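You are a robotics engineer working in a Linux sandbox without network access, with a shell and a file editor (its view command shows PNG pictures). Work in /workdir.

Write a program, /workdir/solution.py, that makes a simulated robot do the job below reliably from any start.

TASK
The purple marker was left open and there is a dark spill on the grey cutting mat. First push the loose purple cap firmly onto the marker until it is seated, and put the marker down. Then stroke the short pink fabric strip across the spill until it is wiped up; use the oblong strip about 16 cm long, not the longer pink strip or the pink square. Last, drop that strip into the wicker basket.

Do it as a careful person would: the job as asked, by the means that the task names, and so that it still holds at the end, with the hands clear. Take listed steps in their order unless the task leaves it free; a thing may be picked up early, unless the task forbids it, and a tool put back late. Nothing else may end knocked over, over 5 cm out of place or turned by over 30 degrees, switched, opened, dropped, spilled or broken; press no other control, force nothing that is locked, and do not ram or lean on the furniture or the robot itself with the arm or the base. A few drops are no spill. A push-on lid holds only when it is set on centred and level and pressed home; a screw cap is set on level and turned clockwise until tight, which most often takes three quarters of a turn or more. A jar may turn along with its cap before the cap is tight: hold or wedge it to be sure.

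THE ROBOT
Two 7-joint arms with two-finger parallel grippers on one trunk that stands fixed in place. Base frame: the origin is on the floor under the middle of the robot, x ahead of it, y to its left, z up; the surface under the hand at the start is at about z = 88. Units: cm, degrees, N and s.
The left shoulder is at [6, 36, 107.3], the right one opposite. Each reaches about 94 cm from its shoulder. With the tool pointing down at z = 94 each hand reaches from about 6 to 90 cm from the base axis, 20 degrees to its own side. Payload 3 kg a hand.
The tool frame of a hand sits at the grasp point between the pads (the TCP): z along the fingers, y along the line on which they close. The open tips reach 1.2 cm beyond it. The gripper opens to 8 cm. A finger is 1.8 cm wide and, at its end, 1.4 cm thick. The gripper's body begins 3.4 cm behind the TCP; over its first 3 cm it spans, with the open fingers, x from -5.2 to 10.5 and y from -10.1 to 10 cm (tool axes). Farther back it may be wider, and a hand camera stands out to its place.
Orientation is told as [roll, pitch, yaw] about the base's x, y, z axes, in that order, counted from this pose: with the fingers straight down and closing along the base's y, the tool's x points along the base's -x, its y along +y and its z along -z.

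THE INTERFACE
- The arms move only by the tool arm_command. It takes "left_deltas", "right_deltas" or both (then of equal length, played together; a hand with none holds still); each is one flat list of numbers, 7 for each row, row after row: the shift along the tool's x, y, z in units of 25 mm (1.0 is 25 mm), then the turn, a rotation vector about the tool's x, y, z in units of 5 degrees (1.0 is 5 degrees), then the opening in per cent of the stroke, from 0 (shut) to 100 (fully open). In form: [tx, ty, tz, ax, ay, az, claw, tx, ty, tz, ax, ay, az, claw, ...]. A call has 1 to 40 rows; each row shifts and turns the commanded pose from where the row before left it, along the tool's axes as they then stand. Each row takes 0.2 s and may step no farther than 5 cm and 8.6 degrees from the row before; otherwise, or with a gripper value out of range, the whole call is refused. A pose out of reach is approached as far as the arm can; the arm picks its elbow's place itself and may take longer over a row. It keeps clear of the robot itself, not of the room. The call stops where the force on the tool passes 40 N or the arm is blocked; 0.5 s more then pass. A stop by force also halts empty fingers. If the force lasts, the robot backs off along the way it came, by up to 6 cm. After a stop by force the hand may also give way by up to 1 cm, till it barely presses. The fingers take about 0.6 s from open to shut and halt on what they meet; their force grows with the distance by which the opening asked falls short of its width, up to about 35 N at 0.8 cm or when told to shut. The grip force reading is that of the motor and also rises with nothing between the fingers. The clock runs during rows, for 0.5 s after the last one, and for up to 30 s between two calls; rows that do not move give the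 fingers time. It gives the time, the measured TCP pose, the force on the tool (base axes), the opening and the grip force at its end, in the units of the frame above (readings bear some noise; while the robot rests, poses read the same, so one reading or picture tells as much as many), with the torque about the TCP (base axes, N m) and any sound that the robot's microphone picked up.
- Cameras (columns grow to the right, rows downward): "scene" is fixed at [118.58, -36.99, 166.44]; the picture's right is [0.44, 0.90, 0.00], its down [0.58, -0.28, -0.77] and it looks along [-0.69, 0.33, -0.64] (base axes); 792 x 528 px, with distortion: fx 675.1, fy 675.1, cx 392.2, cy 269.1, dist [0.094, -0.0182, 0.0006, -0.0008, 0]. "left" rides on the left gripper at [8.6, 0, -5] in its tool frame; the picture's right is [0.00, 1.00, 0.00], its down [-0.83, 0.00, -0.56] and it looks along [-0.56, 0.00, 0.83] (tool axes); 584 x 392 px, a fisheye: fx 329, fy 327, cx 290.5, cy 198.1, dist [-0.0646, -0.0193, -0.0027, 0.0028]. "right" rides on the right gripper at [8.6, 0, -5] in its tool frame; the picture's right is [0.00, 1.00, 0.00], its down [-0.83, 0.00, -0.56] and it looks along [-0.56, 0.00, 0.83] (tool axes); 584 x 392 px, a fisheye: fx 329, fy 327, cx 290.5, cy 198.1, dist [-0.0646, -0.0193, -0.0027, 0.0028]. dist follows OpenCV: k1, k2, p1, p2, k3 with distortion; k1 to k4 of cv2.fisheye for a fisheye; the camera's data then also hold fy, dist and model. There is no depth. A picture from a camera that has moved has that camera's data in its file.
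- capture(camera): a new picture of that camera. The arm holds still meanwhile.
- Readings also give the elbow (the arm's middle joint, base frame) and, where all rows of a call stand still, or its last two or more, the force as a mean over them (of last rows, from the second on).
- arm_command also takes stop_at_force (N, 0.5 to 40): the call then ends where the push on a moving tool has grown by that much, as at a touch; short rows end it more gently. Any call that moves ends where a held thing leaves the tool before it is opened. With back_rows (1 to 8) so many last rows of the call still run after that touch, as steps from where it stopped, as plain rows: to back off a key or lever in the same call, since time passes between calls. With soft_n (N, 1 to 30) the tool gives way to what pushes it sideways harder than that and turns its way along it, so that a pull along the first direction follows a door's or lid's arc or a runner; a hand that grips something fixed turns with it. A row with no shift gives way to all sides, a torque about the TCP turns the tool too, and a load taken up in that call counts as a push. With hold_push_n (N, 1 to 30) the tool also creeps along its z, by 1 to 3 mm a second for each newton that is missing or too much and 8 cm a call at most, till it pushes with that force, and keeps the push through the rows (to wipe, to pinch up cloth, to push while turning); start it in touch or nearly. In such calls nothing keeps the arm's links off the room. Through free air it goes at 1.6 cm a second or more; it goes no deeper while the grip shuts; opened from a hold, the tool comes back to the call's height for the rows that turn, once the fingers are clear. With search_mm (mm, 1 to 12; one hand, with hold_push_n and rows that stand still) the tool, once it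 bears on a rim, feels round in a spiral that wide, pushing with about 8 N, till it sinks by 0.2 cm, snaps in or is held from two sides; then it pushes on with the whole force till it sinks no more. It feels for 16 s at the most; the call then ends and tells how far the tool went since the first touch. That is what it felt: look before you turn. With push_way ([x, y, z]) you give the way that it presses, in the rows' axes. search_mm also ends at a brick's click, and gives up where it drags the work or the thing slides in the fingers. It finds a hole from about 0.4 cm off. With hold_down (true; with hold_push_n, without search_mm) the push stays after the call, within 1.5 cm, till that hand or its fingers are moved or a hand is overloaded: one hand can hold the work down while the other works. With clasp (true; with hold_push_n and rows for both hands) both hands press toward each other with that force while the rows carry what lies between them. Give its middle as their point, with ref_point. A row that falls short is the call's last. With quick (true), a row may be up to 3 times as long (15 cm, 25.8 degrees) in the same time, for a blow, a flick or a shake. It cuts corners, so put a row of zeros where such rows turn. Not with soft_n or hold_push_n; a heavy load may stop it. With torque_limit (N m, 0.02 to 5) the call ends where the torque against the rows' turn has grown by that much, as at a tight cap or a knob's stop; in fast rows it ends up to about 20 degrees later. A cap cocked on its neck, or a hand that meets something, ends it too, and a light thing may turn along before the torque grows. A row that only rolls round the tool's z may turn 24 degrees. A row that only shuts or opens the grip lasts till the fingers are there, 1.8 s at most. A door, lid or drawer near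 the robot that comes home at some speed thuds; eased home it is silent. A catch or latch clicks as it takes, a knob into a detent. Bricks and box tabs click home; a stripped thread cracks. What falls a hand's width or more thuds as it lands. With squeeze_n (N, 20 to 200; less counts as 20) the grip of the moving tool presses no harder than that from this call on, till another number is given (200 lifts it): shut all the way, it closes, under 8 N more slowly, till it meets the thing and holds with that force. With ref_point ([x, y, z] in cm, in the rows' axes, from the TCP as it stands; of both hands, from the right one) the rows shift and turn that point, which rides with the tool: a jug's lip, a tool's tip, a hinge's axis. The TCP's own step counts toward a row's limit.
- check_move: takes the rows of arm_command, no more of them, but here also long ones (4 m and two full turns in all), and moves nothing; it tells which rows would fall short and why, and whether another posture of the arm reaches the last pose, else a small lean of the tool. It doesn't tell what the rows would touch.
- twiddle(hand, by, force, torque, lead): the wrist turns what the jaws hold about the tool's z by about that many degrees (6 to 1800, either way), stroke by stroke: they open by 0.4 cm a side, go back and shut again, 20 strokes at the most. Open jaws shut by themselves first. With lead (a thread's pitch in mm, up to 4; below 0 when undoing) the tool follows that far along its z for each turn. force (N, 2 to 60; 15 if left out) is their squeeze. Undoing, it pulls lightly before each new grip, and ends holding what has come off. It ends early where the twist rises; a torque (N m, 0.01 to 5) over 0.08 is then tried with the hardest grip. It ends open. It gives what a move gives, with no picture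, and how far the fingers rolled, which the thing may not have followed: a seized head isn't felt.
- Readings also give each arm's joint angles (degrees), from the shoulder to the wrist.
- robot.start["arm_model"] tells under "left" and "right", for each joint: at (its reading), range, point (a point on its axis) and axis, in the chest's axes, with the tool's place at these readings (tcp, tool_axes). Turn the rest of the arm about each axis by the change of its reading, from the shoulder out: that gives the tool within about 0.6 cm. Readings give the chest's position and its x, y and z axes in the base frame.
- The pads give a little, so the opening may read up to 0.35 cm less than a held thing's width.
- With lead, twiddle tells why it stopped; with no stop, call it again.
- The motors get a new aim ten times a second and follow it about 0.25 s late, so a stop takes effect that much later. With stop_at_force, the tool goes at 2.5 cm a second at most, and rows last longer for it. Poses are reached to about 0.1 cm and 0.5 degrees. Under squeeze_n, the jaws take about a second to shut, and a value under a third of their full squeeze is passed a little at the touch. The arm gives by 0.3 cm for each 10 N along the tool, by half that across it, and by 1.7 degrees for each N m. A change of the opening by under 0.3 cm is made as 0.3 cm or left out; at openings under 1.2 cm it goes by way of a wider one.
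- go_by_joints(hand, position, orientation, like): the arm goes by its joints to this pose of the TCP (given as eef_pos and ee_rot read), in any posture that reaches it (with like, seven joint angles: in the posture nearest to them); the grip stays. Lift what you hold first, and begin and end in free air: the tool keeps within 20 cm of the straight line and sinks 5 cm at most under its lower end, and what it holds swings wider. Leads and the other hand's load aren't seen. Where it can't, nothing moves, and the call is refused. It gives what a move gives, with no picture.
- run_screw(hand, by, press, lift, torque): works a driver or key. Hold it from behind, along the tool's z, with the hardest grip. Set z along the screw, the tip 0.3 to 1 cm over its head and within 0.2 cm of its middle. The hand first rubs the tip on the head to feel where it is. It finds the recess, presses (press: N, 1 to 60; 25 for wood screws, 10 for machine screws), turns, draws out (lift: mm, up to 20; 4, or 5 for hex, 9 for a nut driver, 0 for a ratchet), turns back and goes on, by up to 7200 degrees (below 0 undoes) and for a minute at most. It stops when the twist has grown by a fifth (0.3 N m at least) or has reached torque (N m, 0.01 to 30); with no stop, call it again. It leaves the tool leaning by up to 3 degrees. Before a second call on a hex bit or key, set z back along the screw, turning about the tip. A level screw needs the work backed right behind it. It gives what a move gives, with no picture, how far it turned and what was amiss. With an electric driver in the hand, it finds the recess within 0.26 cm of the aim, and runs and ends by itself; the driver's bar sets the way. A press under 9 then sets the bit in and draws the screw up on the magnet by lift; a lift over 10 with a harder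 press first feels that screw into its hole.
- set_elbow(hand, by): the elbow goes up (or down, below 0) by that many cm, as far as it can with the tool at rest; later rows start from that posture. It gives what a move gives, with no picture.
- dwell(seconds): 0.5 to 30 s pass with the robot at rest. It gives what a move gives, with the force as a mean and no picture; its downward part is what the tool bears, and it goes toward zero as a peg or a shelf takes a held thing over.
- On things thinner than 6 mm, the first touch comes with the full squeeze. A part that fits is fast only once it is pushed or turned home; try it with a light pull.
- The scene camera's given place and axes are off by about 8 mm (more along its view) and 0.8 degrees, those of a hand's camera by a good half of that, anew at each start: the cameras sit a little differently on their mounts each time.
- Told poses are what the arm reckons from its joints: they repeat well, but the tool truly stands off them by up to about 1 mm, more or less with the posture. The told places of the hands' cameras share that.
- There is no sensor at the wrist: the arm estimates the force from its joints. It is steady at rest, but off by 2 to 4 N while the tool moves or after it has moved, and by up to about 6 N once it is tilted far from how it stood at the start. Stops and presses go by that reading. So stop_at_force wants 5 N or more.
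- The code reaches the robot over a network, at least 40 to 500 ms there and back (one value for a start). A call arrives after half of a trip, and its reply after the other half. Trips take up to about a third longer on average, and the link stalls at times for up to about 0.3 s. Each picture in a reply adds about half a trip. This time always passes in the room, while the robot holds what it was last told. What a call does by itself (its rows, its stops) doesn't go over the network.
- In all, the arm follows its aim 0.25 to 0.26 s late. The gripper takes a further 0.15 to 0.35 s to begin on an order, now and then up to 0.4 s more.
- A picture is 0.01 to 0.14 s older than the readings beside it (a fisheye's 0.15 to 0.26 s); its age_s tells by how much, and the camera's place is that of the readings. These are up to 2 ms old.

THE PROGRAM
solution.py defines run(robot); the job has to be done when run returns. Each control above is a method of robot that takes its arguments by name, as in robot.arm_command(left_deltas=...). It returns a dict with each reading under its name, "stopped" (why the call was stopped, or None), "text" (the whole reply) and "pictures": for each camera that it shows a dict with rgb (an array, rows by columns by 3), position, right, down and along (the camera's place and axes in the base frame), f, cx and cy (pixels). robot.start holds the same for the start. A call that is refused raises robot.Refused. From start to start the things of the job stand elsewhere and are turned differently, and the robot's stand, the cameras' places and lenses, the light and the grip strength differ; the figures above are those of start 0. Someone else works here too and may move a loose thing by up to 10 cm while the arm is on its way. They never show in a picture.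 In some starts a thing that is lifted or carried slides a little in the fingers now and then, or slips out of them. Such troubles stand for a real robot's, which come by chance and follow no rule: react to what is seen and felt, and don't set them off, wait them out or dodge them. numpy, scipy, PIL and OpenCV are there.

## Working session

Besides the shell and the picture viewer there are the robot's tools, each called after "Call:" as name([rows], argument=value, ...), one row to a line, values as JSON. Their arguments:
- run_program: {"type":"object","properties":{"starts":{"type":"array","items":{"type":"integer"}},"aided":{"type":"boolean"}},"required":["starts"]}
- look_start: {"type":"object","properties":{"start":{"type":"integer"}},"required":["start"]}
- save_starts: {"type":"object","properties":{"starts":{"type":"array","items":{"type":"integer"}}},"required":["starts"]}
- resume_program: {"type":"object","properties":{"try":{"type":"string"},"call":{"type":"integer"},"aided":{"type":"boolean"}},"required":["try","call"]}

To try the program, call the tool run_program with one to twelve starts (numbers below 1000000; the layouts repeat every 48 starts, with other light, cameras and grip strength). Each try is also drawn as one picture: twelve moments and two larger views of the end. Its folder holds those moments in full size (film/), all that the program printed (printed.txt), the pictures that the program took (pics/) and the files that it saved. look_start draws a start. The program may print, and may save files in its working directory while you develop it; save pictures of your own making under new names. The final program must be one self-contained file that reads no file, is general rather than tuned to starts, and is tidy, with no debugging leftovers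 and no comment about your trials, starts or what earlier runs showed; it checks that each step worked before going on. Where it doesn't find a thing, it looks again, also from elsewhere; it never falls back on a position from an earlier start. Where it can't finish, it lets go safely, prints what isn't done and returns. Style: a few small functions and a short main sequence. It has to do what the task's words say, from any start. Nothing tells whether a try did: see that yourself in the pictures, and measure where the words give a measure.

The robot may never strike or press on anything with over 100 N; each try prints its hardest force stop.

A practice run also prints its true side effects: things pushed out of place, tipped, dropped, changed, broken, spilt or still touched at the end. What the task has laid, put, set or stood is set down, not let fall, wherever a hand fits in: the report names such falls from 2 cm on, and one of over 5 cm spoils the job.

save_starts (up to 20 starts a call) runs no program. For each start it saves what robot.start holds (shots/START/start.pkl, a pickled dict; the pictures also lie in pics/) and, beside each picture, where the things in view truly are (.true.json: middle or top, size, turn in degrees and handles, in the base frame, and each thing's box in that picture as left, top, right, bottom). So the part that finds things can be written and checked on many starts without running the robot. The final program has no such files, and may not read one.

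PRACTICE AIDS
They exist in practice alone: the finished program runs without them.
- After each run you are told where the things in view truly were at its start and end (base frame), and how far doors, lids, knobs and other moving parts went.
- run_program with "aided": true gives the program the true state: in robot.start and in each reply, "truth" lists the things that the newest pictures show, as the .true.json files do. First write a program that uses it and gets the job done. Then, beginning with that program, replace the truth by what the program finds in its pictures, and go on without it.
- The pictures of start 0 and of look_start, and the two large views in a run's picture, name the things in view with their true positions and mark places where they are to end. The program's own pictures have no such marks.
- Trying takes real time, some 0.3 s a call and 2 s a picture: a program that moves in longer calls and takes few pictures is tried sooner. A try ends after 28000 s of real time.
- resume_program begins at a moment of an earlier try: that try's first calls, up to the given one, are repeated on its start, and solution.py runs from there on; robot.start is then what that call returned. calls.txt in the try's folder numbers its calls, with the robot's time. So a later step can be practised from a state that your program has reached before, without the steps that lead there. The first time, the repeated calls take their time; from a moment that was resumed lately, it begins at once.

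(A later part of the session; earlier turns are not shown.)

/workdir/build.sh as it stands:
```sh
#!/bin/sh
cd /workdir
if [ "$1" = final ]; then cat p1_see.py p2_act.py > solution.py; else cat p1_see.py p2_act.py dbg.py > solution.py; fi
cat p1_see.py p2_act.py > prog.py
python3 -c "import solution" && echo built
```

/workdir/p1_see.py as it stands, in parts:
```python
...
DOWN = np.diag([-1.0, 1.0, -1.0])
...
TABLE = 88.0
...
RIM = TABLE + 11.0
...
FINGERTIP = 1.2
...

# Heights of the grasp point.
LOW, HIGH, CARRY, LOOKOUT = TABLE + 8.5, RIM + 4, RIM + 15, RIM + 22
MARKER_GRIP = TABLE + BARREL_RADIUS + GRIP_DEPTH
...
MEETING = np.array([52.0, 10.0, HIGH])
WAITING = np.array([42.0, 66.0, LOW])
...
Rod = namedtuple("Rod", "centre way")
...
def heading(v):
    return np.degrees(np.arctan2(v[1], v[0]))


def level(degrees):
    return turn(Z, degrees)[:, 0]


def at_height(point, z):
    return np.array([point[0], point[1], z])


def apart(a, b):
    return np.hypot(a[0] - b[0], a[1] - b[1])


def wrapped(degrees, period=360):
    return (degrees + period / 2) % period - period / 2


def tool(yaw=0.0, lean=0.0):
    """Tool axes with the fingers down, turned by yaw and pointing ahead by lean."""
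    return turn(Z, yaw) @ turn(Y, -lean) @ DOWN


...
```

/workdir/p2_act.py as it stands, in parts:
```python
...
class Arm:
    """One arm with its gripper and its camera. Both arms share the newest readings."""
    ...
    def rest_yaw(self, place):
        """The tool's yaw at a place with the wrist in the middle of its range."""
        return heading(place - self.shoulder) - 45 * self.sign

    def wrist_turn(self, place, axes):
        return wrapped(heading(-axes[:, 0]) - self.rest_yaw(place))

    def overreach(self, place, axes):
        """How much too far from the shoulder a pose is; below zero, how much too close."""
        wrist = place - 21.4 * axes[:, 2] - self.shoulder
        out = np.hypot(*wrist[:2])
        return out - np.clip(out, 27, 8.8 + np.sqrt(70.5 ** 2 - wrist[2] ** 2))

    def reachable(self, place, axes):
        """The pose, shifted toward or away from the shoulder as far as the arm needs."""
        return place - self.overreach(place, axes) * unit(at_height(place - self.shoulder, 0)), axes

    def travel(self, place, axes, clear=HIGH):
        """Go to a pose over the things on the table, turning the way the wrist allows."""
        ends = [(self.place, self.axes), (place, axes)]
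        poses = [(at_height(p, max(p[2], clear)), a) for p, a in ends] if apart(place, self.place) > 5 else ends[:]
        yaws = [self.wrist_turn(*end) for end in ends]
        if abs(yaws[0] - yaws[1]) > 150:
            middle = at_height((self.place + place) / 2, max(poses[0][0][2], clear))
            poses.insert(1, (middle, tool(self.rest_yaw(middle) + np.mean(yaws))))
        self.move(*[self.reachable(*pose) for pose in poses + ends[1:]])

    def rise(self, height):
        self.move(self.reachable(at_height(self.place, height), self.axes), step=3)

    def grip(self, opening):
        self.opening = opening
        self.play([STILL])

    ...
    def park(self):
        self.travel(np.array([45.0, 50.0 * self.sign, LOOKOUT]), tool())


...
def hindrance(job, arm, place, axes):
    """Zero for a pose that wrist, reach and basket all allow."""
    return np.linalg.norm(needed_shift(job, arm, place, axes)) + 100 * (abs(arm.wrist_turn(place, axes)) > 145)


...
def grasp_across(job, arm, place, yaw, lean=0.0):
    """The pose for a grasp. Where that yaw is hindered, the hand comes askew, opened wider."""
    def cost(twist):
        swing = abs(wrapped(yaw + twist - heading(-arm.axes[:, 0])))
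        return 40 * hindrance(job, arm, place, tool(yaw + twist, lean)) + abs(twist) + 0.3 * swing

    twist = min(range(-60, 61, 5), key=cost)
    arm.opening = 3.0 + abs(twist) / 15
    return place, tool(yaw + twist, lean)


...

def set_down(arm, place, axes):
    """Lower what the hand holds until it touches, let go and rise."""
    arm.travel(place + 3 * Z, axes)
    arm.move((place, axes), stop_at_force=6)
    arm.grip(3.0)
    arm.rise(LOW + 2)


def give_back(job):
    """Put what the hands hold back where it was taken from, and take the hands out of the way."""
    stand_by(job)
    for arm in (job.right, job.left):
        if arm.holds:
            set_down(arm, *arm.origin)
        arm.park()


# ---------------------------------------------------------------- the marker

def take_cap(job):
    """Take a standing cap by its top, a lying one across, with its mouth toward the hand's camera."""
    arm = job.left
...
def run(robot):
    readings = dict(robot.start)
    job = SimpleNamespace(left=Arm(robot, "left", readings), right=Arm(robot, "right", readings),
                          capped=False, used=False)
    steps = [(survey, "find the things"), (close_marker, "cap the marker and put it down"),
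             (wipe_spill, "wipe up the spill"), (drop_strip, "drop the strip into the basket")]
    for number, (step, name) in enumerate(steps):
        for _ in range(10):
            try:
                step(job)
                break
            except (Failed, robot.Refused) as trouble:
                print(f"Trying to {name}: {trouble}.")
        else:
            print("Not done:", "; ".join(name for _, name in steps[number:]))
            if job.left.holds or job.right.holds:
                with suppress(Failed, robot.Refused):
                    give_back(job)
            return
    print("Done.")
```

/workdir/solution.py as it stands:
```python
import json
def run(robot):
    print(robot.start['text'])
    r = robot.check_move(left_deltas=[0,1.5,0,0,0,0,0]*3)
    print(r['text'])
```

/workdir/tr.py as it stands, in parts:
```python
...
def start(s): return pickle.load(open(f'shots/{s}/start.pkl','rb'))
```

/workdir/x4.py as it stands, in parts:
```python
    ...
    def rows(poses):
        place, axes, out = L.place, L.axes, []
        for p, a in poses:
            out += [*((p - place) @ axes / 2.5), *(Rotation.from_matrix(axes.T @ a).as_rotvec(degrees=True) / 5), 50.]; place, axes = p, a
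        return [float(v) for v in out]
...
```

Call:
resume_program(try="029_start38", call=25)

```text
start 38: the program ran to its end; ended at 44 s after 1 calls; force stops 0; side effects: marker/cap tipped; marker/cap is still touched; picture: runs/030_start38/film.png
truly, at the start (base frame, cm): purple fabric marker middle [44.5, 3.4, 88.5], turned -93.0 degrees; short pink fabric strip middle [81.7, 4.2, 88.3], its own corners [[79.6, 12.5, 88.3], [77.4, -3.3, 88.3], [83.7, -4.1, 88.3], [86.0, 11.8, 88.3]], 100% lying open; wicker basket middle [44.5, -49.8, 93.5], turned 37.0 degrees; thread tension dial middle [72.7, -40.7, 112.3], turned to 90.0 degrees (shut 0.0, open 180.0); thread take-up lever middle [73.6, -44.5, 114.1], slid to 0.0 (shut -0.1, open 4.0); start and stop key middle [73.3, -40.1, 105.5], slid to -0.0 (shut 0.0, open 0.3); backstitch key middle [73.2, -42.5, 105.5], slid to -0.0 (shut 0.0, open 0.3); blue star square middle [57.7, -21.4, 88.0], its own corners [[51.9, -15.8, 88.0], [52.2, -27.2, 88.0], [63.6, -27.0, 88.0], [63.2, -15.6, 88.0]], 100% lying open; pink flower square middle [56.4, -35.3, 88.0], its own corners [[51.9, -28.7, 88.0], [49.8, -39.9, 88.0], [61.0, -42.0, 88.0], [63.0, -30.8, 88.0]], 100% lying open; needle bar middle [77.3, -42.0, 102.9], slid to 0.0 (shut 0.0, open 3.0); bobbin cover middle [70.8, -41.6, 95.5], slid to 0.0 (shut 0.0, open 3.4); sewing speed slider middle [71.8, -57.1, 112.6], slid to 0.0 (shut 0.0, open 4.4); purple marker cap middle [40.6, 13.7, 89.8], turned -93.0 degrees; presser bar middle [79.1, -42.1, 102.3], slid to 0.8 (shut 0.0, open 0.8); red dotted scrap middle [47.9, -46.0, 88.9], its own corners [[44.4, -48.6, 88.8], [51.4, -48.3, 88.9], [51.3, -43.3, 88.9], [44.3, -43.6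, 88.9]], 100% lying open; bobbin middle [72.8, -41.7, 94.7], turned -93.0 degrees
truly, at the end (base frame, cm): purple fabric marker middle [44.5, 3.4, 88.5], turned -93.0 degrees; short pink fabric strip middle [81.7, 4.2, 88.3], its own corners [[79.6, 12.5, 88.3], [77.4, -3.3, 88.3], [83.7, -4.1, 88.3], [86.0, 11.8, 88.3]], 100% lying open; wicker basket middle [44.5, -49.8, 93.5], turned 37.0 degrees; purple marker cap middle [39.3, 32.5, 95.7], turned 12.0 degrees; sewing speed slider middle [71.8, -57.1, 112.6], slid to 0.0 (shut 0.0, open 4.4); thread take-up lever middle [73.6, -44.5, 114.1], slid to 0.0 (shut -0.1, open 4.0); thread tension dial middle [72.7, -40.7, 112.3], turned to 90.0 degrees (shut 0.0, open 180.0); red dotted scrap middle [47.9, -46.0, 88.9], its own corners [[44.4, -48.6, 88.8], [51.4, -48.3, 88.9], [51.3, -43.3, 88.9], [44.3, -43.6, 88.9]], 100% lying open; green dotted scrap middle [40.4, -52.8, 88.8], its own corners [[41.0, -57.1, 88.8], [44.3, -50.9, 88.8], [39.9, -48.5, 88.8], [36.6, -54.7, 88.8]], 100% lying open; backstitch key middle [73.2, -42.5, 105.5], slid to -0.0 (shut 0.0, open 0.3); start and stop key middle [73.3, -40.1, 105.5], slid to -0.0 (shut 0.0, open 0.3); bobbin winder shaft middle [75.8, -68.9, 117.4], turned to 0.0 degrees (shut 0.0, open 360.0); thread spool middle [79.7, -61.6, 119.8], turned -93.0 degrees; feed dog switch middle [68.7, -52.0, 92.8], slid to 0.0 (shut 0.0, open 2.0); bobbin cover middle [70.8, -41.6, 95.5], slid to 0.0 (shut 0.0, open 3.4); bobbin winder lever middle [75.7, -71.8, 118.0], slid to 0.0 (shut 0.0, open 1.2)
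truly, parts that move: thread tension dial turns from 0 (shut) to 180 (open) degrees: 90 at the start, 90 to 90 on the way, 90 at the end; thread take-up lever slides from -1 (shut) to 40 (open) mm: 0 at the start, 0 to 0 on the way, 0 at the end; start and stop key slides from 0 (shut) to 3 (open) mm: -0 at the start, -0 to -0 on the way, -0 at the end; backstitch key slides from 0 (shut) to 3 (open) mm: -0 at the start, -0 to -0 on the way, -0 at the end; needle bar slides from 0 (shut) to 30 (open) mm: 0 at the start, 0 to 0 on the way, 0 at the end; bobbin cover slides from 0 (shut) to 34 (open) mm: 0 at the start, 0 to 0 on the way, 0 at the end; sewing speed slider slides from 0 (shut) to 44 (open) mm: 0 at the start, 0 to 0 on the way, 0 at the end; presser bar slides from 0 (shut) to 8 (open) mm: 8 at the start, 8 to 8 on the way, 8 at the end
clock: 43.0
left_eef_pos: [39.22, 32.87, 96.44]
left_ee_rot: [-5.0, 10.8, 97.0]
left_wrist_force: [-1.8, -1.8, -1.8]
left_torque: [0.15, -0.16, -0.07]
left_finger_gap: 1.16
left_gripper_force: 25.3
left_joint angles: [71.2, -98.7, -74.8, 162.2, -77.2, 91.1, -208.8]
left_elbow: [3.4, 68.42, 104.69]
left hand out of reach, approached as far as the arm can: row 7 (row 7: joint 2, 7 at its end (1 is at the shoulder); short by 1.7 cm and 5.0 degrees)
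right_eef_pos: [44.97, -49.96, 121.03]
right_ee_rot: [0.0, 0.0, -0.1]
right_wrist_force: [-0.6, -0.6, -0.8]
right_torque: [0.04, -0.14, 0.16]
right_finger_gap: 8.0
right_gripper_force: 0.0
right_joint angles: [-2.0, -27.3, -14.0, 124.8, -6.5, 81.8, -13.6]
right_elbow: [-1.38, -37.7, 139.1]
left joints allow a turn about the tool's z of: [0.0, -360.0]
chest position: [0.0, 0.01, 107.3]
chest axes: [[1.0, -0.0002, 0.0], [0.0002, 1.0, -0.0002], [0.0, 0.0002, 1.0]]
left hand would fall short: row 1, 2, 3 (row 1: the arm would meet the robot's body; short by 2.1 cm and 0.0 degrees; no clear posture reaches the last pose from here; it does with the tool turned by [2.0, -15.0, 3.0] degrees about the base axes)
```

View /workdir/runs/029_start36/film.png

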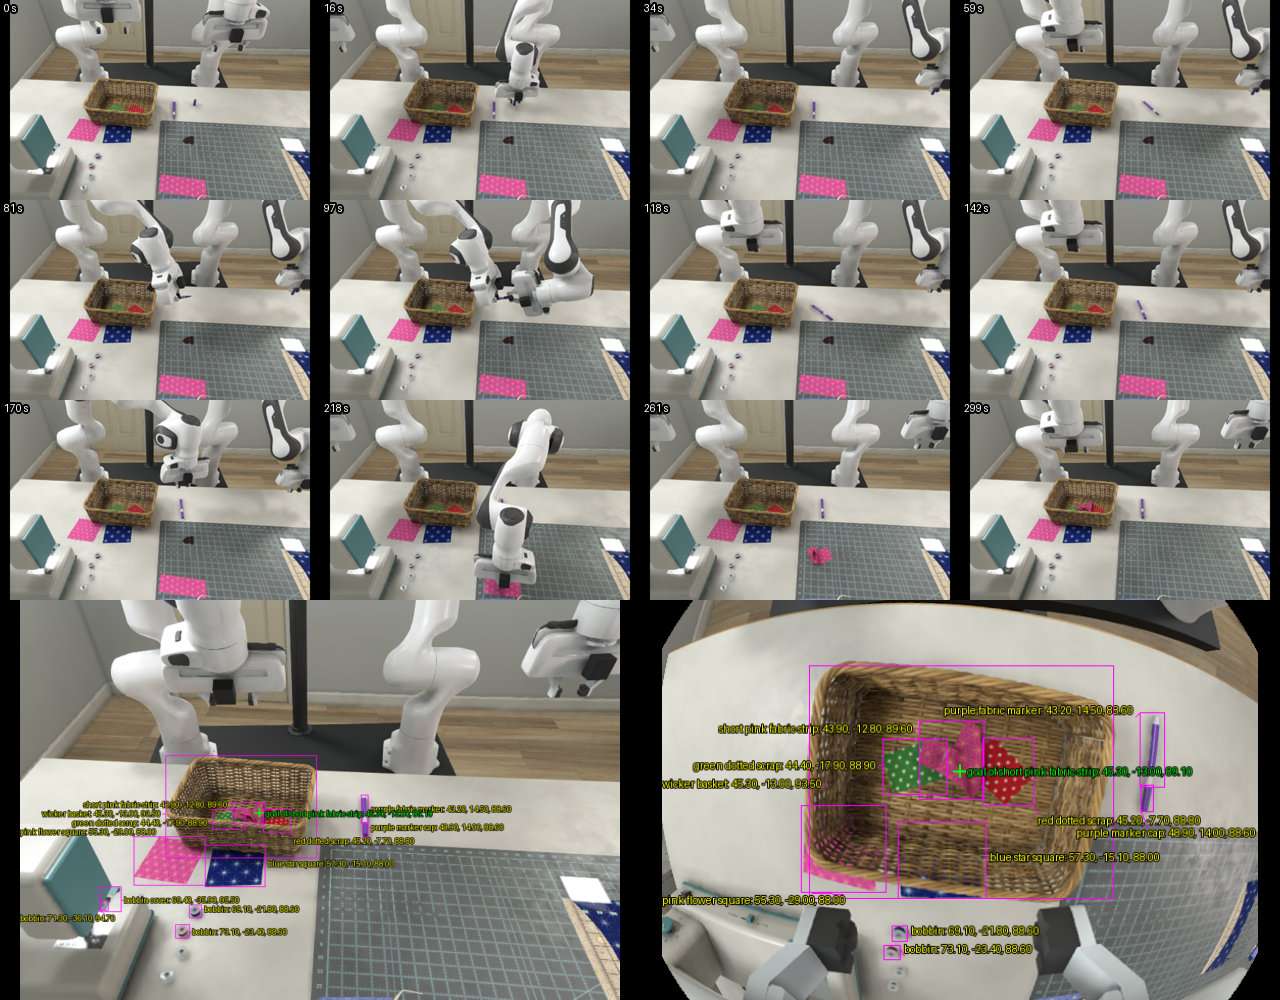

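```bash
cd /workdir && for s in 39 37 40 36; do echo "== $s"; awk '{printf "%s:%s%s ", $1, $2, ($4=="capture"?"c":"")}' runs/029_start$s/calls.txt; echo; done; ls runs | tail -32 | tr '\n' ' '; grep -h "line_up\|push_cap_on\|put_marker_down>stand_by" runs/026_start*/log.txt | grep " L " | sed -e 's/ F \[.* q / q /' | cut -c1-200 | head -14
```

```text
== 39
1:2.2 2:3.9 3:4.1c 4:5.1 5:6.8 6:6.9c 7:8.1 8:8.3c 9:9.3 10:12.2 11:12.4c 12:13.8 13:14.8 14:18.5 15:19.9 16:20.1c 17:24.7 18:24.9c 19:26.2 20:26.5c 21:28.2 22:31.7 23:31.8c 24:33.4 25:34.7 26:35.6 27:38.8 28:41.8 29:43.5 30:43.6c 31:45.2 32:47.5 33:56.8 34:58.7 35:59.9 36:61.2 37:62.8 38:66.0 39:69.7 40:71.5 41:72.6 42:74.0 43:74.2c 44:78.4 45:84.0 46:84.1c 47:86.1 48:86.2c 49:89.5 50:89.7c 51:92.0 52:94.9 53:95.8 54:98.8 55:101.1 56:109.8 57:118.4 58:122.3 59:123.8 60:125.0 61:126.2 62:127.5 63:127.7c 64:128.8 65:129.0c 66:133.0 67:136.9 68:137.1c 69:139.4 70:139.6c 71:142.9 72:143.0c 73:145.4 74:152.5 75:154.9 76:158.8 77:158.9c 78:161.5 79:162.9 80:164.6 81:165.9 82:166.1c 
== 37
1:3.0 2:4.7 3:4.9c 4:5.9 5:7.6 6:7.8c 7:9.0 8:9.2c 9:10.2 10:13.2 11:13.3c 12:14.9 13:16.0 14:19.1 15:21.0 16:21.2c 17:24.5 18:24.7c 19:25.9 20:26.1c 21:27.1 22:30.7 23:30.9c 24:32.3 25:33.6 26:34.4 27:36.4 28:37.2 29:40.1 30:40.3c 31:43.6 32:43.8c 33:45.2 34:45.4c 35:46.4 36:50.0 37:50.2c 38:51.6 39:52.9 40:53.8 41:56.2 42:59.3 43:61.0 44:61.1c 45:62.8 46:65.2 47:83.1 48:85.0 49:86.8 50:88.1 51:89.4 52:91.1 53:94.2 54:97.6 55:99.8 56:101.3 57:102.8 58:103.0c 59:108.4 60:112.5 61:112.6c 62:113.8 63:114.0c 64:117.3 65:117.5c 66:119.9 67:123.8 68:124.7 69:127.8 70:130.1 71:138.8 72:147.4 73:151.3 74:153.2 75:154.5 76:155.8 77:157.4 78:157.6c 79:158.8 80:159.0c 81:162.2 82:166.7 83:166.9c 84:169.1 85:169.2c 86:172.6 87:172.8c 88:175.2 89:177.9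 90:180.3 91:183.6 92:183.8c 93:187.1 94:188.8 95:190.6 96:192.0 97:192.2c 
== 40
1:2.9 2:5.0 3:5.2c 4:6.3 5:8.0 6:8.2c 7:9.5 8:9.7c 9:10.8 10:13.7 11:13.9c 12:15.4 13:16.5 14:19.6 15:21.9 16:22.1c 17:25.7 18:25.9c 19:28.0 20:28.2c 21:29.3 22:32.8 23:33.0c 24:34.4 25:35.7 26:36.6 27:40.0 28:41.2 29:42.5 30:46.0 31:48.3 32:49.6 33:51.1 34:56.2 35:58.9 36:59.8 37:62.5 38:62.7c 39:64.6 40:64.8c 41:69.0 42:69.2c 43:75.3 44:75.5c 45:77.3 46:80.9 47:81.1c 48:82.6 49:83.9 50:88.5 51:91.6 52:91.8c 53:94.7 54:94.9c 55:96.9 56:97.2c 57:98.2 58:101.8 59:102.0c 60:104.0 61:104.9 62:107.7 63:107.8c 64:110.7 65:110.9c 66:112.5 67:112.7c 68:114.0 69:114.2c 70:115.3 71:118.8 72:119.0c 73:120.5 74:121.8 75:122.7 76:125.2 77:126.1 78:129.0 79:129.2c 80:133.2 81:133.4c 82:136.5 83:136.7c 84:137.9 85:138.2c 86:139.2 87:142.7 88:142.9c 89:144.4 90:145.7 91:146.6 92:148.8 93:151.8 94:153.5 95:153.7c 96:157.4 97:159.8 98:170.6 99:172.5 100:174.5 101:176.4 102:178.3 103:179.4 104:180.7 105:182.4 106:186.7 107:190.5 108:192.4 109:193.6 110:195.1 111:195.3c 112:200.6 113:205.1 114:205.3c 115:207.3 116:207.5c 117:211.0 118:211.2c 119:213.6 120:216.9 121:218.0 122:221.2 123:223.4 124:232.2 125:240.9 126:244.8 127:246.3 128:247.7 129:249.0 130:250.3 131:250.5c 132:251.8 133:252.0c 134:255.7 135:260.8 136:261.0c 137:263.2 138:263.4c 139:267.5 140:267.8c 141:270.2 142:273.9 143:276.5 144:279.4 145:279.6c 146:282.2 147:283.7 148:285.4 149:286.7 150:286.9c 
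== 36
1:3.1 2:4.9 3:5.3c 4:6.8 5:8.7 6:9.2c 7:10.8 8:11.2c 9:12.7 10:15.8 11:16.3c 12:18.1 13:19.4 14:22.9 15:25.9 16:26.3c 17:29.2 18:29.7c 19:34.5 20:35.6 21:40.2 22:45.7 23:50.7 24:52.4 25:56.2 26:59.2 27:59.6c 28:62.5 29:63.0c 30:65.4 31:65.8c 32:67.4 33:67.8c 34:69.3 35:73.0 36:73.4c 37:75.2 38:76.8 39:77.9 40:80.8 41:84.0 42:86.0 43:86.4c 44:88.5 45:91.1 46:97.4 47:99.5 48:101.7 49:103.8 50:105.3 51:106.8 52:108.8 53:112.1 54:114.7 55:115.9 56:118.4 57:118.9c 58:122.2 59:122.7c 60:125.0 61:125.5c 62:126.9 63:130.6 64:131.1c 65:132.9 66:134.4 67:135.6 68:137.8 69:138.9 70:142.4 71:142.9c 72:146.1 73:146.5c 74:148.1 75:148.5c 76:149.9 77:153.8 78:154.2c 79:156.2 80:157.7 81:158.9 82:160.8 83:162.0 84:165.3 85:165.7c 86:169.6 87:170.1c 88:171.8 89:172.2c 90:173.8 91:177.8 92:178.2c 93:180.8 94:182.3 95:183.5 96:184.8 97:187.3 98:188.6 99:190.3 100:190.8c 101:196.5 102:201.4 103:201.9c 104:203.5 105:203.9c 106:207.6 107:208.1c 108:210.9 109:218.3 110:219.4 111:222.7 112:225.2 113:234.2 114:243.1 115:247.2 116:249.0 117:250.5 118:252.1 119:253.6 120:254.0c 121:255.8 122:256.2c 123:261.0 124:265.3 125:265.8c 126:269.1 127:269.5c 128:273.2 129:273.6c 130:276.5 131:283.8 132:286.5 133:289.4 134:289.9c 135:292.8 136:294.6 137:296.5 138:298.0 139:298.5c 
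020_start27 020_start28 021_start26 022_start18 022_start19 022_start24 022_start26 022_start30 022_start31 022_start33 022_start34 023_start13 023_start18 023_start20 023_start24 023_start26 023_start31 024_start13 024_start20 024_start24 024_start26 024_start31 025_start19 026_start10 027_start19 029_start36 029_start37 029_start38 029_start39 029_start40 029_start41 030_start38 26 t94.0 L _run>close_marker>push_cap_on>line_up>stand_by>travel rows 1  [41.92,66.0,96.6] [0.0,0.2,0.1] q [-14,-5,-26,141,-4,44,-37] 
28 t100.5 L _run>close_marker>push_cap_on>line_up rows 11  [58.73,28.39,111.64] [-64.9,-0.1,-20.2] q [-0,13,-12,105,54,104,-40] 
29 t102.5 L _run>close_marker>push_cap_on>line_up rows 5  [56.32,21.59,108.0] [-64.9,-0.1,-20.2] q [4,10,-8,115,57,94,-42] 
31 t104.8 L _run>close_marker>push_cap_on rows 4  [55.07,18.32,106.24] [-63.5,-0.5,-19.7] q [7,8,-6,119,59,88,-42] 
32 t107.3 L _run>close_marker>push_cap_on rows 10 {'stop_at_force': 5} [54.4,16.48,105.37] [-63.9,-0.1,-19.8] q [8,8,-5,121,60,86,-42] stopped in row 8 (left hand): the force on the tool changed by as
33 t115.1 L _run>close_marker>push_cap_on>press_home rows 6 {'hold_push_n': 15, 'search_mm': 3} [54.05,15.38,104.57] [-64.0,-0.2,-19.9] q [8,8,-4,122,61,85,-43] the left tool went since the first touc
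34 t117.2 L _run>close_marker>push_cap_on>press_home rows 6 {'hold_push_n': 5} [53.99,15.16,104.39] [-63.9,-0.3,-19.8] q [8,8,-4,122,61,84,-43] 
35 t118.7 L _run>close_marker>push_cap_on>grip rows 1  [53.85,14.83,104.27] [-63.9,-0.3,-19.8] q [9,8,-4,122,61,84,-43] 
36 t120.2 L _run>close_marker>push_cap_on rows 3  [55.29,19.09,106.5] [-63.9,-0.3,-19.7] q [6,8,-6,118,58,90,-42] 
37 t122.8 L _run>close_marker>push_cap_on rows 5  [58.21,26.53,110.49] [-63.9,-0.3,-19.8] q [0,12,-10,108,54,100,-41] 
38 t126.0 L _run>close_marker>put_marker_down>stand_by>travel rows 12  [42.04,66.03,96.56] [-0.3,-0.1,-0.2] q [-16,-5,-24,141,-2,44,-38] 
```

```bash
cd /workdir && python3 - <<'E'
s=open('p2_act.py').read()
old=s[s.index("    def wrist_turn("):s.index("    def overreach(")]
s=s.replace(old,'''    def wrist_turn(self, place, axes, about=0.0):
        return about + wrapped(heading(-axes[:, 0]) - self.rest_yaw(place) - about)

''')
old=s[s.index("    def travel("):s.index("    def rise(")]
s=s.replace(old,'''    def travel(self, place, axes, clear=HIGH):
        """Go to a pose over the things on the table, turning the way round that the wrist allows."""
        ends = [(self.place, self.axes), (place, axes)]
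        wrist = self.sign * (self.readings[self.side + "_joint angles"][6] - WRIST_MIDDLE)
        yaws = [self.rest_yaw(p) + self.wrist_turn(p, a, about) for (p, a), about in zip(ends, (wrist, 0))]
        stages, poses = 2 + int(np.ptp(yaws) // 150), []
        if apart(place, self.place) > 5 or stages > 2:
            first, last = [(at_height(p, max(p[2], clear)), a) for p, a in ends]
            places, yaws = np.linspace(first[0], last[0], stages), np.linspace(*yaws, stages)
            poses = [first, *zip(places[1:-1], map(tool, yaws[1:-1])), last]
        self.move(*[self.reachable(*pose) for pose in poses + ends[1:]])

''')
s=s.replace("return heading(place - self.shoulder) - 45 * self.sign","return heading(place - self.shoulder) + WRIST_MIDDLE * self.sign")
s=s.replace('''

# ---------------------------------------------------------------- the marker
''','''

def let_go(arm):
    """Set what the hand holds down right below it."""
    set_down(arm, at_height(arm.place, arm.origin[0][2]), arm.axes)


# ---------------------------------------------------------------- the marker
''')
old=s[s.index("            if job.left.holds or job.right.holds:"):s.index("            return\n    print(\"Done.\")")]
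s=s.replace(old,"            give_up(job)\n")
old=s[s.index("def let_go("):s.index("\n\n# ---------------------------------------------------------------- the marker")]
s=s.replace(old,'''def give_up(job):
    """Give back what the hands hold; where that fails, lower it right below the hand until it touches."""
    arms, troubles = (job.right, job.left), suppress(Failed, job.left.robot.Refused)
    with troubles:
        if any(arm.holds for arm in arms):
            give_back(job)
    for arm in arms:
        with troubles:
            if arm.holds:
                put_down(arm, at_height(arm.place, TABLE + FINGERTIP), arm.axes)
''')
old=s[s.index("def set_down("):s.index("def give_back(")]
s=s.replace(old,'''def put_down(arm, place, axes):
    """Lower what the hand holds until it touches, let go and rise."""
    arm.move((place, axes), stop_at_force=6)
    arm.grip(3.0)
    arm.rise(max(LOW, arm.place[2]) + 2)


def carry_to(arm, place, axes):
    arm.travel(place + 3 * Z, axes)
    put_down(arm, place, axes)


''')
s=s.replace("set_down(","carry_to(")
open('p2_act.py','w').write(s)
s=open('p1_see.py').read()
s=s.replace('''# Heights of the grasp point.''','''# The middle of the last joint's range.
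WRIST_MIDDLE = -45

# Heights of the grasp point.''')
open('p1_see.py','w').write(s)
E
cat > x6.py <<'E'


class Fake(Arm):
    def __init__(s, robot, side, readings):
        s.robot, s.side, s.readings = robot, side, dict(readings)
        s.sign = 1 if side == "left" else -1
        s.shoulder = np.array([6.0, 36.0 * s.sign, 107.3]); s.opening = 3; s.rows = []; s.tags = []; s.tag = ''; s.most = 0
        s.readings[side + "_joint angles"] = list(readings[side + "_joint angles"])
    def move(s, *poses, **k):
        place, axes = s.place, s.axes
        q = s.readings[s.side + "_joint angles"]
        for p, a in poses:
            shift, swing = p - place, Rotation.from_matrix(axes.T @ a).as_rotvec(degrees=True)
            if np.linalg.norm(shift) < 0.05 and np.linalg.norm(swing) < 0.2: continue
            count = int(np.ceil(max(np.linalg.norm(shift) / 30, np.linalg.norm(swing) / 30) - 1e-6))
            for i in range(count):
                s.rows.append([*shift @ axes / count / 2.5, *swing / count / 5, 40]); s.tags.append(s.tag)
                axes = axes @ Rotation.from_rotvec(swing / count, degrees=True).as_matrix()
                t = s.wrist_turn(place + shift * (i + 1) / count, axes, s.sign * (q[6] + 45)); q[6] = s.sign * t - 45
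                s.most = max(s.most, abs(t))
            place = p
        s.readings[s.side + "_eef_pos"] = place
        s.readings[s.side + "_ee_rot"] = Rotation.from_matrix(axes @ DOWN).as_euler("xyz", degrees=True)

def run(robot):
    readings = dict(robot.start)
    L, R = Arm(robot, "left", readings), Arm(robot, "right", readings)
    job = SimpleNamespace(basket=Rod(np.array([45, -150, RIM]), Y))
    rng = np.random.default_rng(int(robot.start["left_eef_pos"][0] * 100)); log = open('log.txt', 'w'); bad = {'left': 0, 'right': 0}
    for side in ('left', 'right'):
        R.park()
        L.park() if side == 'left' else L.travel(WAITING, tool())
        for n in range(120):
            f = Fake(robot, side, readings); way = level(rng.uniform(-180, 180))
            if side == 'left':
                c = np.array([rng.uniform(30, 62), rng.uniform(0, 72), 88.6])
                place, axes = grasp_across(job, f, at_height(c - 0.7 * way, TABLE + 1.45), heading(-way), -15)
            else:
                c = np.array([rng.uniform(32, 62), rng.uniform(-8, 25), 88.6])
                place, axes = grasp_across(job, f, at_height(c, MARKER_GRIP), heading(way))
            if hindrance(job, f, place, axes) > 1:
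                print(side, c.round(), round(heading(way)), 'hindered', file=log); continue
            f.tag = 'to'; f.travel(at_height(place, HIGH), axes); f.travel(at_height(place, LOW), axes)
            f.tag = 'down'; f.move((place, axes)); f.rise(LOW); f.tag = 'away'
            f.travel(WAITING, tool(), clear=LOW) if side == 'left' else f.travel(MEETING, tool(70, 25))
            try:
                t = robot.check_move(**{side + '_deltas': [float(v) for r in f.rows for v in r]})['text']
            except robot.Refused as e:
                t = 'REFUSED ' + str(e)
            bad[side] += 'short' in t and 'would fall' in t
            print(side, c.round(), round(heading(way)), 'turn', round(f.wrist_turn(place, axes)), 'most', round(f.most), ''.join(x[0] for x in f.tags), t[:260].replace('\n', ' '), file=log, flush=True)
    print(bad)
E
./build.sh final && cat x6.py >> solution.py && python3 -c "import solution"
```

```text
built
```

Call:
run_program(starts=[0], aided=true)

```text
start 0: the program ran to its end; ended at 125 s after 244 calls; force stops 0; side effects: none; picture: runs/031_start0/film.png
truly, at the start (base frame, cm): purple fabric marker middle [44.9, 15.4, 88.5], turned -88.0 degrees; short pink fabric strip middle [81.8, 19.8, 88.3], its own corners [[79.0, 27.8, 88.3], [78.3, 11.9, 88.3], [84.6, 11.6, 88.3], [85.4, 27.7, 88.3]], 100% lying open; wicker basket middle [51.4, -35.5, 93.5], turned 93.0 degrees; thread tension dial middle [77.2, -25.8, 112.3], turned to 90.0 degrees (shut 0.0, open 180.0); purple marker cap middle [40.1, 25.2, 89.8], turned -88.0 degrees; thread take-up lever middle [78.5, -29.5, 114.1], slid to 0.0 (shut -0.1, open 4.0); start and stop key middle [77.7, -25.2, 105.5], slid to -0.0 (shut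 0.0, open 0.3); backstitch key middle [77.8, -27.6, 105.5], slid to -0.0 (shut 0.0, open 0.3); blue star square middle [60.5, -8.0, 88.0], its own corners [[54.1, -3.0, 88.0], [55.5, -14.3, 88.0], [66.8, -13.0, 88.0], [65.4, -1.7, 88.0]], 100% lying open; pink flower square middle [60.5, -22.0, 88.0], its own corners [[55.3, -15.8, 88.0], [54.4, -27.2, 88.0], [65.7, -28.2, 88.0], [66.6, -16.9, 88.0]], 100% lying open; red dotted scrap middle [50.1, -30.4, 88.9], its own corners [[50.4, -34.8, 88.9], [54.0, -28.8, 88.9], [49.8, -26.1, 88.9], [46.1, -32.1, 88.9]], 100% lying open; needle bar middle [82.0, -26.7, 102.9], slid to 0.0 (shut 0.0, open 3.0); bobbin cover middle [75.4, -26.9, 95.5], slid to 0.0 (shut 0.0, open 3.4); presser bar middle [83.7, -26.6, 102.3], slid to 0.8 (shut 0.0, open 0.8); bobbin middle [77.4, -26.8, 94.7], turned -88.0 degrees; bobbin middle [73.1, -13.0, 88.6], turned -88.0 degrees
truly, at the end (base frame, cm): purple fabric marker middle [44.9, 15.4, 88.5], turned -88.0 degrees; short pink fabric strip middle [81.8, 19.8, 88.3], its own corners [[79.0, 27.8, 88.3], [78.3, 11.9, 88.3], [84.6, 11.6, 88.3], [85.4, 27.7, 88.3]], 100% lying open; wicker basket middle [51.4, -35.5, 93.5], turned 93.0 degrees; clear quilting ruler middle [72.5, 70.7, 88.5], turned -88.0 degrees; green dotted scrap middle [51.6, -40.4, 88.8], its own corners [[55.5, -42.4, 88.8], [52.1, -36.2, 88.8], [47.7, -38.5, 88.8], [51.0, -44.7, 88.8]], 100% lying open; blue and cream quilt unit middle [75.5, 64.2, 88.3], its own corners [[61.7, 69.2, 88.3], [62.2, 58.3, 88.3], [88.8, 59.3, 88.3], [88.3, 70.2, 88.3]], 100% lying open; sewing speed slider middle [77.8, -42.2, 112.6], slid to 0.0 (shut 0.0, open 4.4); long pink fabric strip middle [62.0, 94.2, 88.3], its own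 corners [[50.1, 95.0, 88.3], [51.4, 88.8, 88.3], [73.4, 93.5, 88.3], [72.9, 99.7, 88.3]], 100% lying open; stitch length dial middle [76.4, -54.3, 103.0], turned to 60.0 degrees (shut 0.0, open 180.0); red dotted scrap middle [50.1, -30.4, 88.9], its own corners [[50.4, -34.8, 88.9], [54.0, -28.8, 88.9], [49.8, -26.1, 88.9], [46.1, -32.1, 88.9]], 100% lying open; thread take-up lever middle [78.5, -29.5, 114.1], slid to 0.0 (shut -0.1, open 4.0); thread tension dial middle [77.2, -25.8, 112.3], turned to 90.0 degrees (shut 0.0, open 180.0); purple marker cap middle [40.1, 25.2, 89.8], turned -88.0 degrees; thread spool middle [86.1, -46.0, 119.8], turned -88.0 degrees; sewing machine power switch middle [75.0, -55.4, 92.8], turned to -10.0 degrees (shut -10.0, open 10.0); handwheel middle [84.5, -61.4, 111.8], turned to 0.0 degrees (shut 0.0, open 360.0)
truly, parts that move: thread tension dial turns from 0 (shut) to 180 (open) degrees: 90 at the start, 90 to 90 on the way, 90 at the end; thread take-up lever slides from -1 (shut) to 40 (open) mm: 0 at the start, 0 to 0 on the way, 0 at the end; start and stop key slides from 0 (shut) to 3 (open) mm: -0 at the start, -0 to -0 on the way, -0 at the end; backstitch key slides from 0 (shut) to 3 (open) mm: -0 at the start, -0 to -0 on the way, -0 at the end; needle bar slides from 0 (shut) to 30 (open) mm: 0 at the start, 0 to 0 on the way, 0 at the end; bobbin cover slides from 0 (shut) to 34 (open) mm: 0 at the start, 0 to 0 on the way, 0 at the end; presser bar slides from 0 (shut) to 8 (open) mm: 8 at the start, 8 to 8 on the way, 8 at the end; stitch length dial turns from 0 (shut) to 180 (open) degrees: 60 at the start, 60 to 60 on the way, 60 at the end
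{'left': 0, 'right': 0}
```

```bash
cd /workdir && head -5 runs/031_start0/log.txt; sed -e 's/^\([a-z]*\) .* most [0-9]* [a-z]* /\1 /' -e 's/^\([a-z]*\) \[.*hindered/\1 hindered/' runs/031_start0/log.txt | cut -c1-60 | sed 's/[0-9]\+/N/g' | sort | uniq -c | sort -rn | head -20; grep -o "most [0-9]*" runs/031_start0/log.txt | sort -k2 -n | tail -3
```

```text
left [55. 21. 89.] -62 turn 144 most 144 ttttddaaa every row is in reach
left [57. 37. 89.] 39 turn -97 most 97 ttttttddaaaaa every row is in reach
left [61. 50. 89.] -19 turn -144 most 144 tttttttddaaaaaa every row is in reach
left [57. 55. 89.] -18 turn 141 most 141 tttttddaaaa every row is in reach
left [43. 24. 89.] -156 turn 86 most 86 tttddaa every row is in reach
    120 right every row is in reach
    120 left every row is in reach
most 145
most 145
most 145
```

```bash
cd /workdir && ./build.sh
```

```text
built
```

Call:
run_program(starts=[38,48,49,50,51,52,53,54,55,56,57,58], aided=true)

```text
start 38: the program ran to its end; ended at 413 s after 187 calls; force stops 0; side effects: none; picture: runs/032_start38/film.png
truly, at the start (base frame, cm): purple fabric marker middle [44.5, 3.4, 88.5], turned -93.0 degrees; short pink fabric strip middle [81.7, 4.2, 88.3], its own corners [[79.6, 12.5, 88.3], [77.4, -3.3, 88.3], [83.7, -4.1, 88.3], [86.0, 11.8, 88.3]], 100% lying open; wicker basket middle [44.5, -49.8, 93.5], turned 37.0 degrees; thread tension dial middle [72.7, -40.7, 112.3], turned to 90.0 degrees (shut 0.0, open 180.0); thread take-up lever middle [73.6, -44.5, 114.1], slid to 0.0 (shut -0.1, open 4.0); start and stop key middle [73.3, -40.1, 105.5], slid to -0.0 (shut 0.0, open 0.3); backstitch key middle [73.2, -42.5, 105.5], slid to -0.0 (shut 0.0, open 0.3); blue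 star square middle [57.7, -21.4, 88.0], its own corners [[51.9, -15.8, 88.0], [52.2, -27.2, 88.0], [63.6, -27.0, 88.0], [63.2, -15.6, 88.0]], 100% lying open; pink flower square middle [56.4, -35.3, 88.0], its own corners [[51.9, -28.7, 88.0], [49.8, -39.9, 88.0], [61.0, -42.0, 88.0], [63.0, -30.8, 88.0]], 100% lying open; needle bar middle [77.3, -42.0, 102.9], slid to 0.0 (shut 0.0, open 3.0); bobbin cover middle [70.8, -41.6, 95.5], slid to 0.0 (shut 0.0, open 3.4); sewing speed slider middle [71.8, -57.1, 112.6], slid to 0.0 (shut 0.0, open 4.4); purple marker cap middle [40.6, 13.7, 89.8], turned -93.0 degrees; presser bar middle [79.1, -42.1, 102.3], slid to 0.8 (shut 0.0, open 0.8); red dotted scrap middle [47.9, -46.0, 88.9], its own corners [[44.4, -48.6, 88.8], [51.4, -48.3, 88.9], [51.3, -43.3, 88.9], [44.3, -43.6, 88.9]], 100% lying open; bobbin middle [72.8, -41.7, 94.7], turned -93.0 degrees
truly, at the end (base frame, cm): purple fabric marker middle [42.2, 3.6, 88.6], turned 86.0 degrees; short pink fabric strip middle [45.5, -52.3, 89.5], its own corners [[42.3, -49.2, 90.0], [40.8, -51.7, 88.9], [46.0, -52.6, 88.8], [47.7, -47.5, 89.0]], 49% lying open; wicker basket middle [44.5, -49.8, 93.5], turned 37.0 degrees; sewing speed slider middle [71.8, -57.1, 112.6], slid to 0.0 (shut 0.0, open 4.4); thread tension dial middle [72.7, -40.7, 112.3], turned to 90.0 degrees (shut 0.0, open 180.0); red dotted scrap middle [47.9, -45.9, 88.9], its own corners [[44.4, -48.6, 88.8], [51.4, -48.3, 88.9], [51.3, -43.3, 88.9], [44.3, -43.6, 88.9]], 100% lying open; green dotted scrap middle [40.5, -52.8, 88.8], its own corners [[41.1, -57.1, 88.8], [44.2, -50.8, 88.8], [39.8, -48.5, 88.8], [36.7, -54.8, 88.8]], 100% lying open; backstitch key middle [73.2, -42.5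, 105.5], slid to -0.0 (shut 0.0, open 0.3); start and stop key middle [73.3, -40.1, 105.5], slid to -0.0 (shut 0.0, open 0.3); stitch length dial middle [69.2, -69.0, 103.0], turned to 60.0 degrees (shut 0.0, open 180.0); bobbin winder shaft middle [75.8, -68.9, 117.4], turned to 0.0 degrees (shut 0.0, open 360.0); thread spool middle [79.7, -61.6, 119.8], turned -93.0 degrees; feed dog switch middle [68.7, -52.0, 92.8], slid to 0.0 (shut 0.0, open 2.0); bobbin cover middle [70.8, -41.6, 95.5], slid to 0.0 (shut 0.0, open 3.4); pink flower square middle [56.4, -35.3, 88.0], its own corners [[51.9, -28.7, 88.0], [49.8, -39.9, 88.0], [61.0, -42.0, 88.0], [63.0, -30.8, 88.0]], 100% lying open; needle bar middle [77.3, -42.0, 102.9], slid to 0.0 (shut 0.0, open 3.0)
truly, parts that move: thread tension dial turns from 0 (shut) to 180 (open) degrees: 90 at the start, 90 to 90 on the way, 90 at the end; thread take-up lever slides from -1 (shut) to 40 (open) mm: 0 at the start, 0 to 0 on the way, 0 at the end; start and stop key slides from 0 (shut) to 3 (open) mm: -0 at the start, -0 to -0 on the way, -0 at the end; backstitch key slides from 0 (shut) to 3 (open) mm: -0 at the start, -0 to -0 on the way, -0 at the end; needle bar slides from 0 (shut) to 30 (open) mm: 0 at the start, 0 to 0 on the way, 0 at the end; bobbin cover slides from 0 (shut) to 34 (open) mm: 0 at the start, 0 to 0 on the way, 0 at the end; sewing speed slider slides from 0 (shut) to 44 (open) mm: 0 at the start, 0 to 0 on the way, 0 at the end; presser bar slides from 0 (shut) to 8 (open) mm: 8 at the start, 8 to 8 on the way, 8 at the end
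[27 t48] Trying to cap the marker and put it down: a held thing slipped out of the fingers.
[40 t73] Trying to cap the marker and put it down: it is not between the fingers.
[58 t108] Trying to cap the marker and put it down: a held thing slipped out of the fingers.
[93 t183] Trying to cap the marker and put it down: a held thing slipped out of the fingers.
[96 t192] Trying to cap the marker and put it down: a held thing slipped out of the fingers.
[106 t214] Trying to cap the marker and put it down: a held thing slipped out of the fingers.
[187 t412] Done.

start 48: the program ran to its end; ended at 217 s after 109 calls; force stops 0; side effects: none; picture: runs/032_start48/film.png
truly, at the start (base frame, cm): purple fabric marker middle [44.9, 15.4, 88.5], turned -88.0 degrees; short pink fabric strip middle [81.8, 19.8, 88.3], its own corners [[79.0, 27.9, 88.3], [78.3, 11.9, 88.3], [84.6, 11.7, 88.3], [85.4, 27.7, 88.3]], 100% lying open; wicker basket middle [51.4, -35.4, 93.5], turned 93.0 degrees; thread tension dial middle [77.2, -25.8, 112.3], turned to 90.0 degrees (shut 0.0, open 180.0); thread take-up lever middle [78.5, -29.5, 114.1], slid to 0.0 (shut -0.1, open 4.0); start and stop key middle [77.8, -25.2, 105.5], slid to -0.0 (shut 0.0, open 0.3); purple marker cap middle [40.1, 25.3, 89.8], turned -88.0 degrees; backstitch key middle [77.8, -27.6, 105.5], slid to -0.0 (shut 0.0, open 0.3); blue star square middle [60.5, -8.0, 88.0], its own corners [[54.1, -3.0, 88.0], [55.5, -14.3, 88.0], [66.8, -13.0, 88.0], [65.4, -1.7, 88.0]], 100% lying open; needle bar middle [82.0, -26.7, 102.9], slid to 0.0 (shut 0.0, open 3.0); pink flower square middle [60.5, -22.0, 88.0], its own corners [[55.3, -15.8, 88.0], [54.4, -27.1, 88.0], [65.7, -28.2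, 88.0], [66.6, -16.9, 88.0]], 100% lying open; bobbin cover middle [75.4, -26.9, 95.5], slid to 0.0 (shut 0.0, open 3.4); presser bar middle [83.7, -26.5, 102.3], slid to 0.8 (shut 0.0, open 0.8); bobbin middle [73.1, -13.0, 88.6], turned -88.0 degrees; sewing speed slider middle [77.8, -42.2, 112.6], slid to 0.0 (shut 0.0, open 4.4); bobbin middle [77.4, -26.8, 94.7], turned -88.0 degrees
truly, at the end (base frame, cm): purple fabric marker middle [42.7, 15.1, 88.6], turned -86.0 degrees; short pink fabric strip middle [50.8, -36.2, 89.3], its own corners [[51.2, -31.7, 88.9], [48.6, -32.6, 88.9], [49.7, -35.0, 88.8], [56.5, -35.1, 88.8]], 53% lying open; wicker basket middle [51.4, -35.4, 93.5], turned 93.0 degrees; thread tension dial middle [77.2, -25.8, 112.3], turned to 90.0 degrees (shut 0.0, open 180.0); backstitch key middle [77.8, -27.6, 105.5], slid to -0.0 (shut 0.0, open 0.3); start and stop key middle [77.8, -25.2, 105.5], slid to -0.0 (shut 0.0, open 0.3); green dotted scrap middle [51.6, -40.5, 88.8], its own corners [[55.5, -42.4, 88.8], [52.1, -36.3, 88.8], [47.7, -38.5, 88.8], [51.0, -44.7, 88.8]], 100% lying open; red dotted scrap middle [50.0, -30.5, 88.9], its own corners [[50.2, -34.8, 88.9], [54.0, -28.9, 88.9], [49.9, -26.1, 88.9], [46.0, -32.0, 88.9]], 100% lying open; stitch length dial middle [76.4, -54.3, 103.0], turned to 60.0 degrees (shut 0.0, open 180.0); thread spool middle [86.1, -46.0, 119.8], turned -88.0 degrees; bobbin cover middle [75.4, -26.9, 95.5], slid to 0.0 (shut 0.0, open 3.4); feed dog switch middle [74.3, -37.4, 92.8], slid to 0.0 (shut 0.0, open 2.0); bobbin winder shaft middle [83.0, -53.6, 117.4], turned to 0.0 degrees (shut 0.0, open 360.0); pink flower square middle [60.5, -22.0, 88.0], its own corners [[55.3, -15.8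, 88.0], [54.4, -27.1, 88.0], [65.7, -28.2, 88.0], [66.6, -16.9, 88.0]], 100% lying open; bobbin winder lever middle [83.2, -56.5, 118.0], slid to 0.0 (shut 0.0, open 1.2); bobbin middle [77.4, -26.8, 94.7], turned -88.0 degrees
truly, parts that move: thread tension dial turns from 0 (shut) to 180 (open) degrees: 90 at the start, 90 to 90 on the way, 90 at the end; thread take-up lever slides from -1 (shut) to 40 (open) mm: 0 at the start, 0 to 0 on the way, 0 at the end; start and stop key slides from 0 (shut) to 3 (open) mm: -0 at the start, -0 to -0 on the way, -0 at the end; backstitch key slides from 0 (shut) to 3 (open) mm: -0 at the start, -0 to -0 on the way, -0 at the end; needle bar slides from 0 (shut) to 30 (open) mm: 0 at the start, 0 to 0 on the way, 0 at the end; bobbin cover slides from 0 (shut) to 34 (open) mm: 0 at the start, 0 to 0 on the way, 0 at the end; presser bar slides from 0 (shut) to 8 (open) mm: 8 at the start, 8 to 8 on the way, 8 at the end; sewing speed slider slides from 0 (shut) to 44 (open) mm: 0 at the start, 0 to 0 on the way, 0 at the end
[27 t39] Trying to cap the marker and put it down: a held thing slipped out of the fingers.
[92 t191] Trying to drop the strip into the basket: a held thing slipped out of the fingers.
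[109 t217] Done.

start 49: the program ran to its end; ended at 176 s after 82 calls; force stops 0; side effects: none; picture: runs/032_start49/film.png
truly, at the start (base frame, cm): purple fabric marker middle [41.7, 8.2, 88.5], turned -91.0 degrees; short pink fabric strip middle [78.9, 10.5, 88.3], its own corners [[76.5, 18.7, 88.3], [74.9, 2.8, 88.3], [81.2, 2.2, 88.3], [82.8, 18.2, 88.3]], 100% lying open; wicker basket middle [48.7, -43.8, 93.5], turned -128.0 degrees; thread tension dial middle [71.6, -34.8, 112.3], turned to 90.0 degrees (shut 0.0, open 180.0); thread take-up lever middle [72.7, -38.5, 114.1], slid to 0.0 (shut -0.1, open 4.0); start and stop key middle [72.2, -34.2, 105.5], slid to -0.0 (shut 0.0, open 0.3); backstitch key middle [72.2, -36.6, 105.5], slid to -0.0 (shut 0.0, open 0.3); needle bar middle [76.3, -35.9, 102.9], slid to 0.0 (shut 0.0, open 3.0); presser bar middle [78.0, -35.9, 102.3], slid to 0.8 (shut 0.0, open 0.8); sewing speed slider middle [71.3, -51.2, 112.6], slid to 0.0 (shut 0.0, open 4.4); bobbin cover middle [69.7, -35.7, 95.5], slid to 0.0 (shut 0.0, open 3.4); presser foot middle [77.5, -35.9, 97.3], slid to -0.0 (shut 0.0, open 0.4); bobbin middle [71.7, -35.8, 94.7], turned -91.0 degrees; thread spool middle [79.4, -55.4, 119.8], turned -91.0 degrees; bobbin middle [68.3, -21.7, 88.6], turned -91.0 degrees; bobbin middle [72.5, -23.0, 88.6], turned -91.0 degrees
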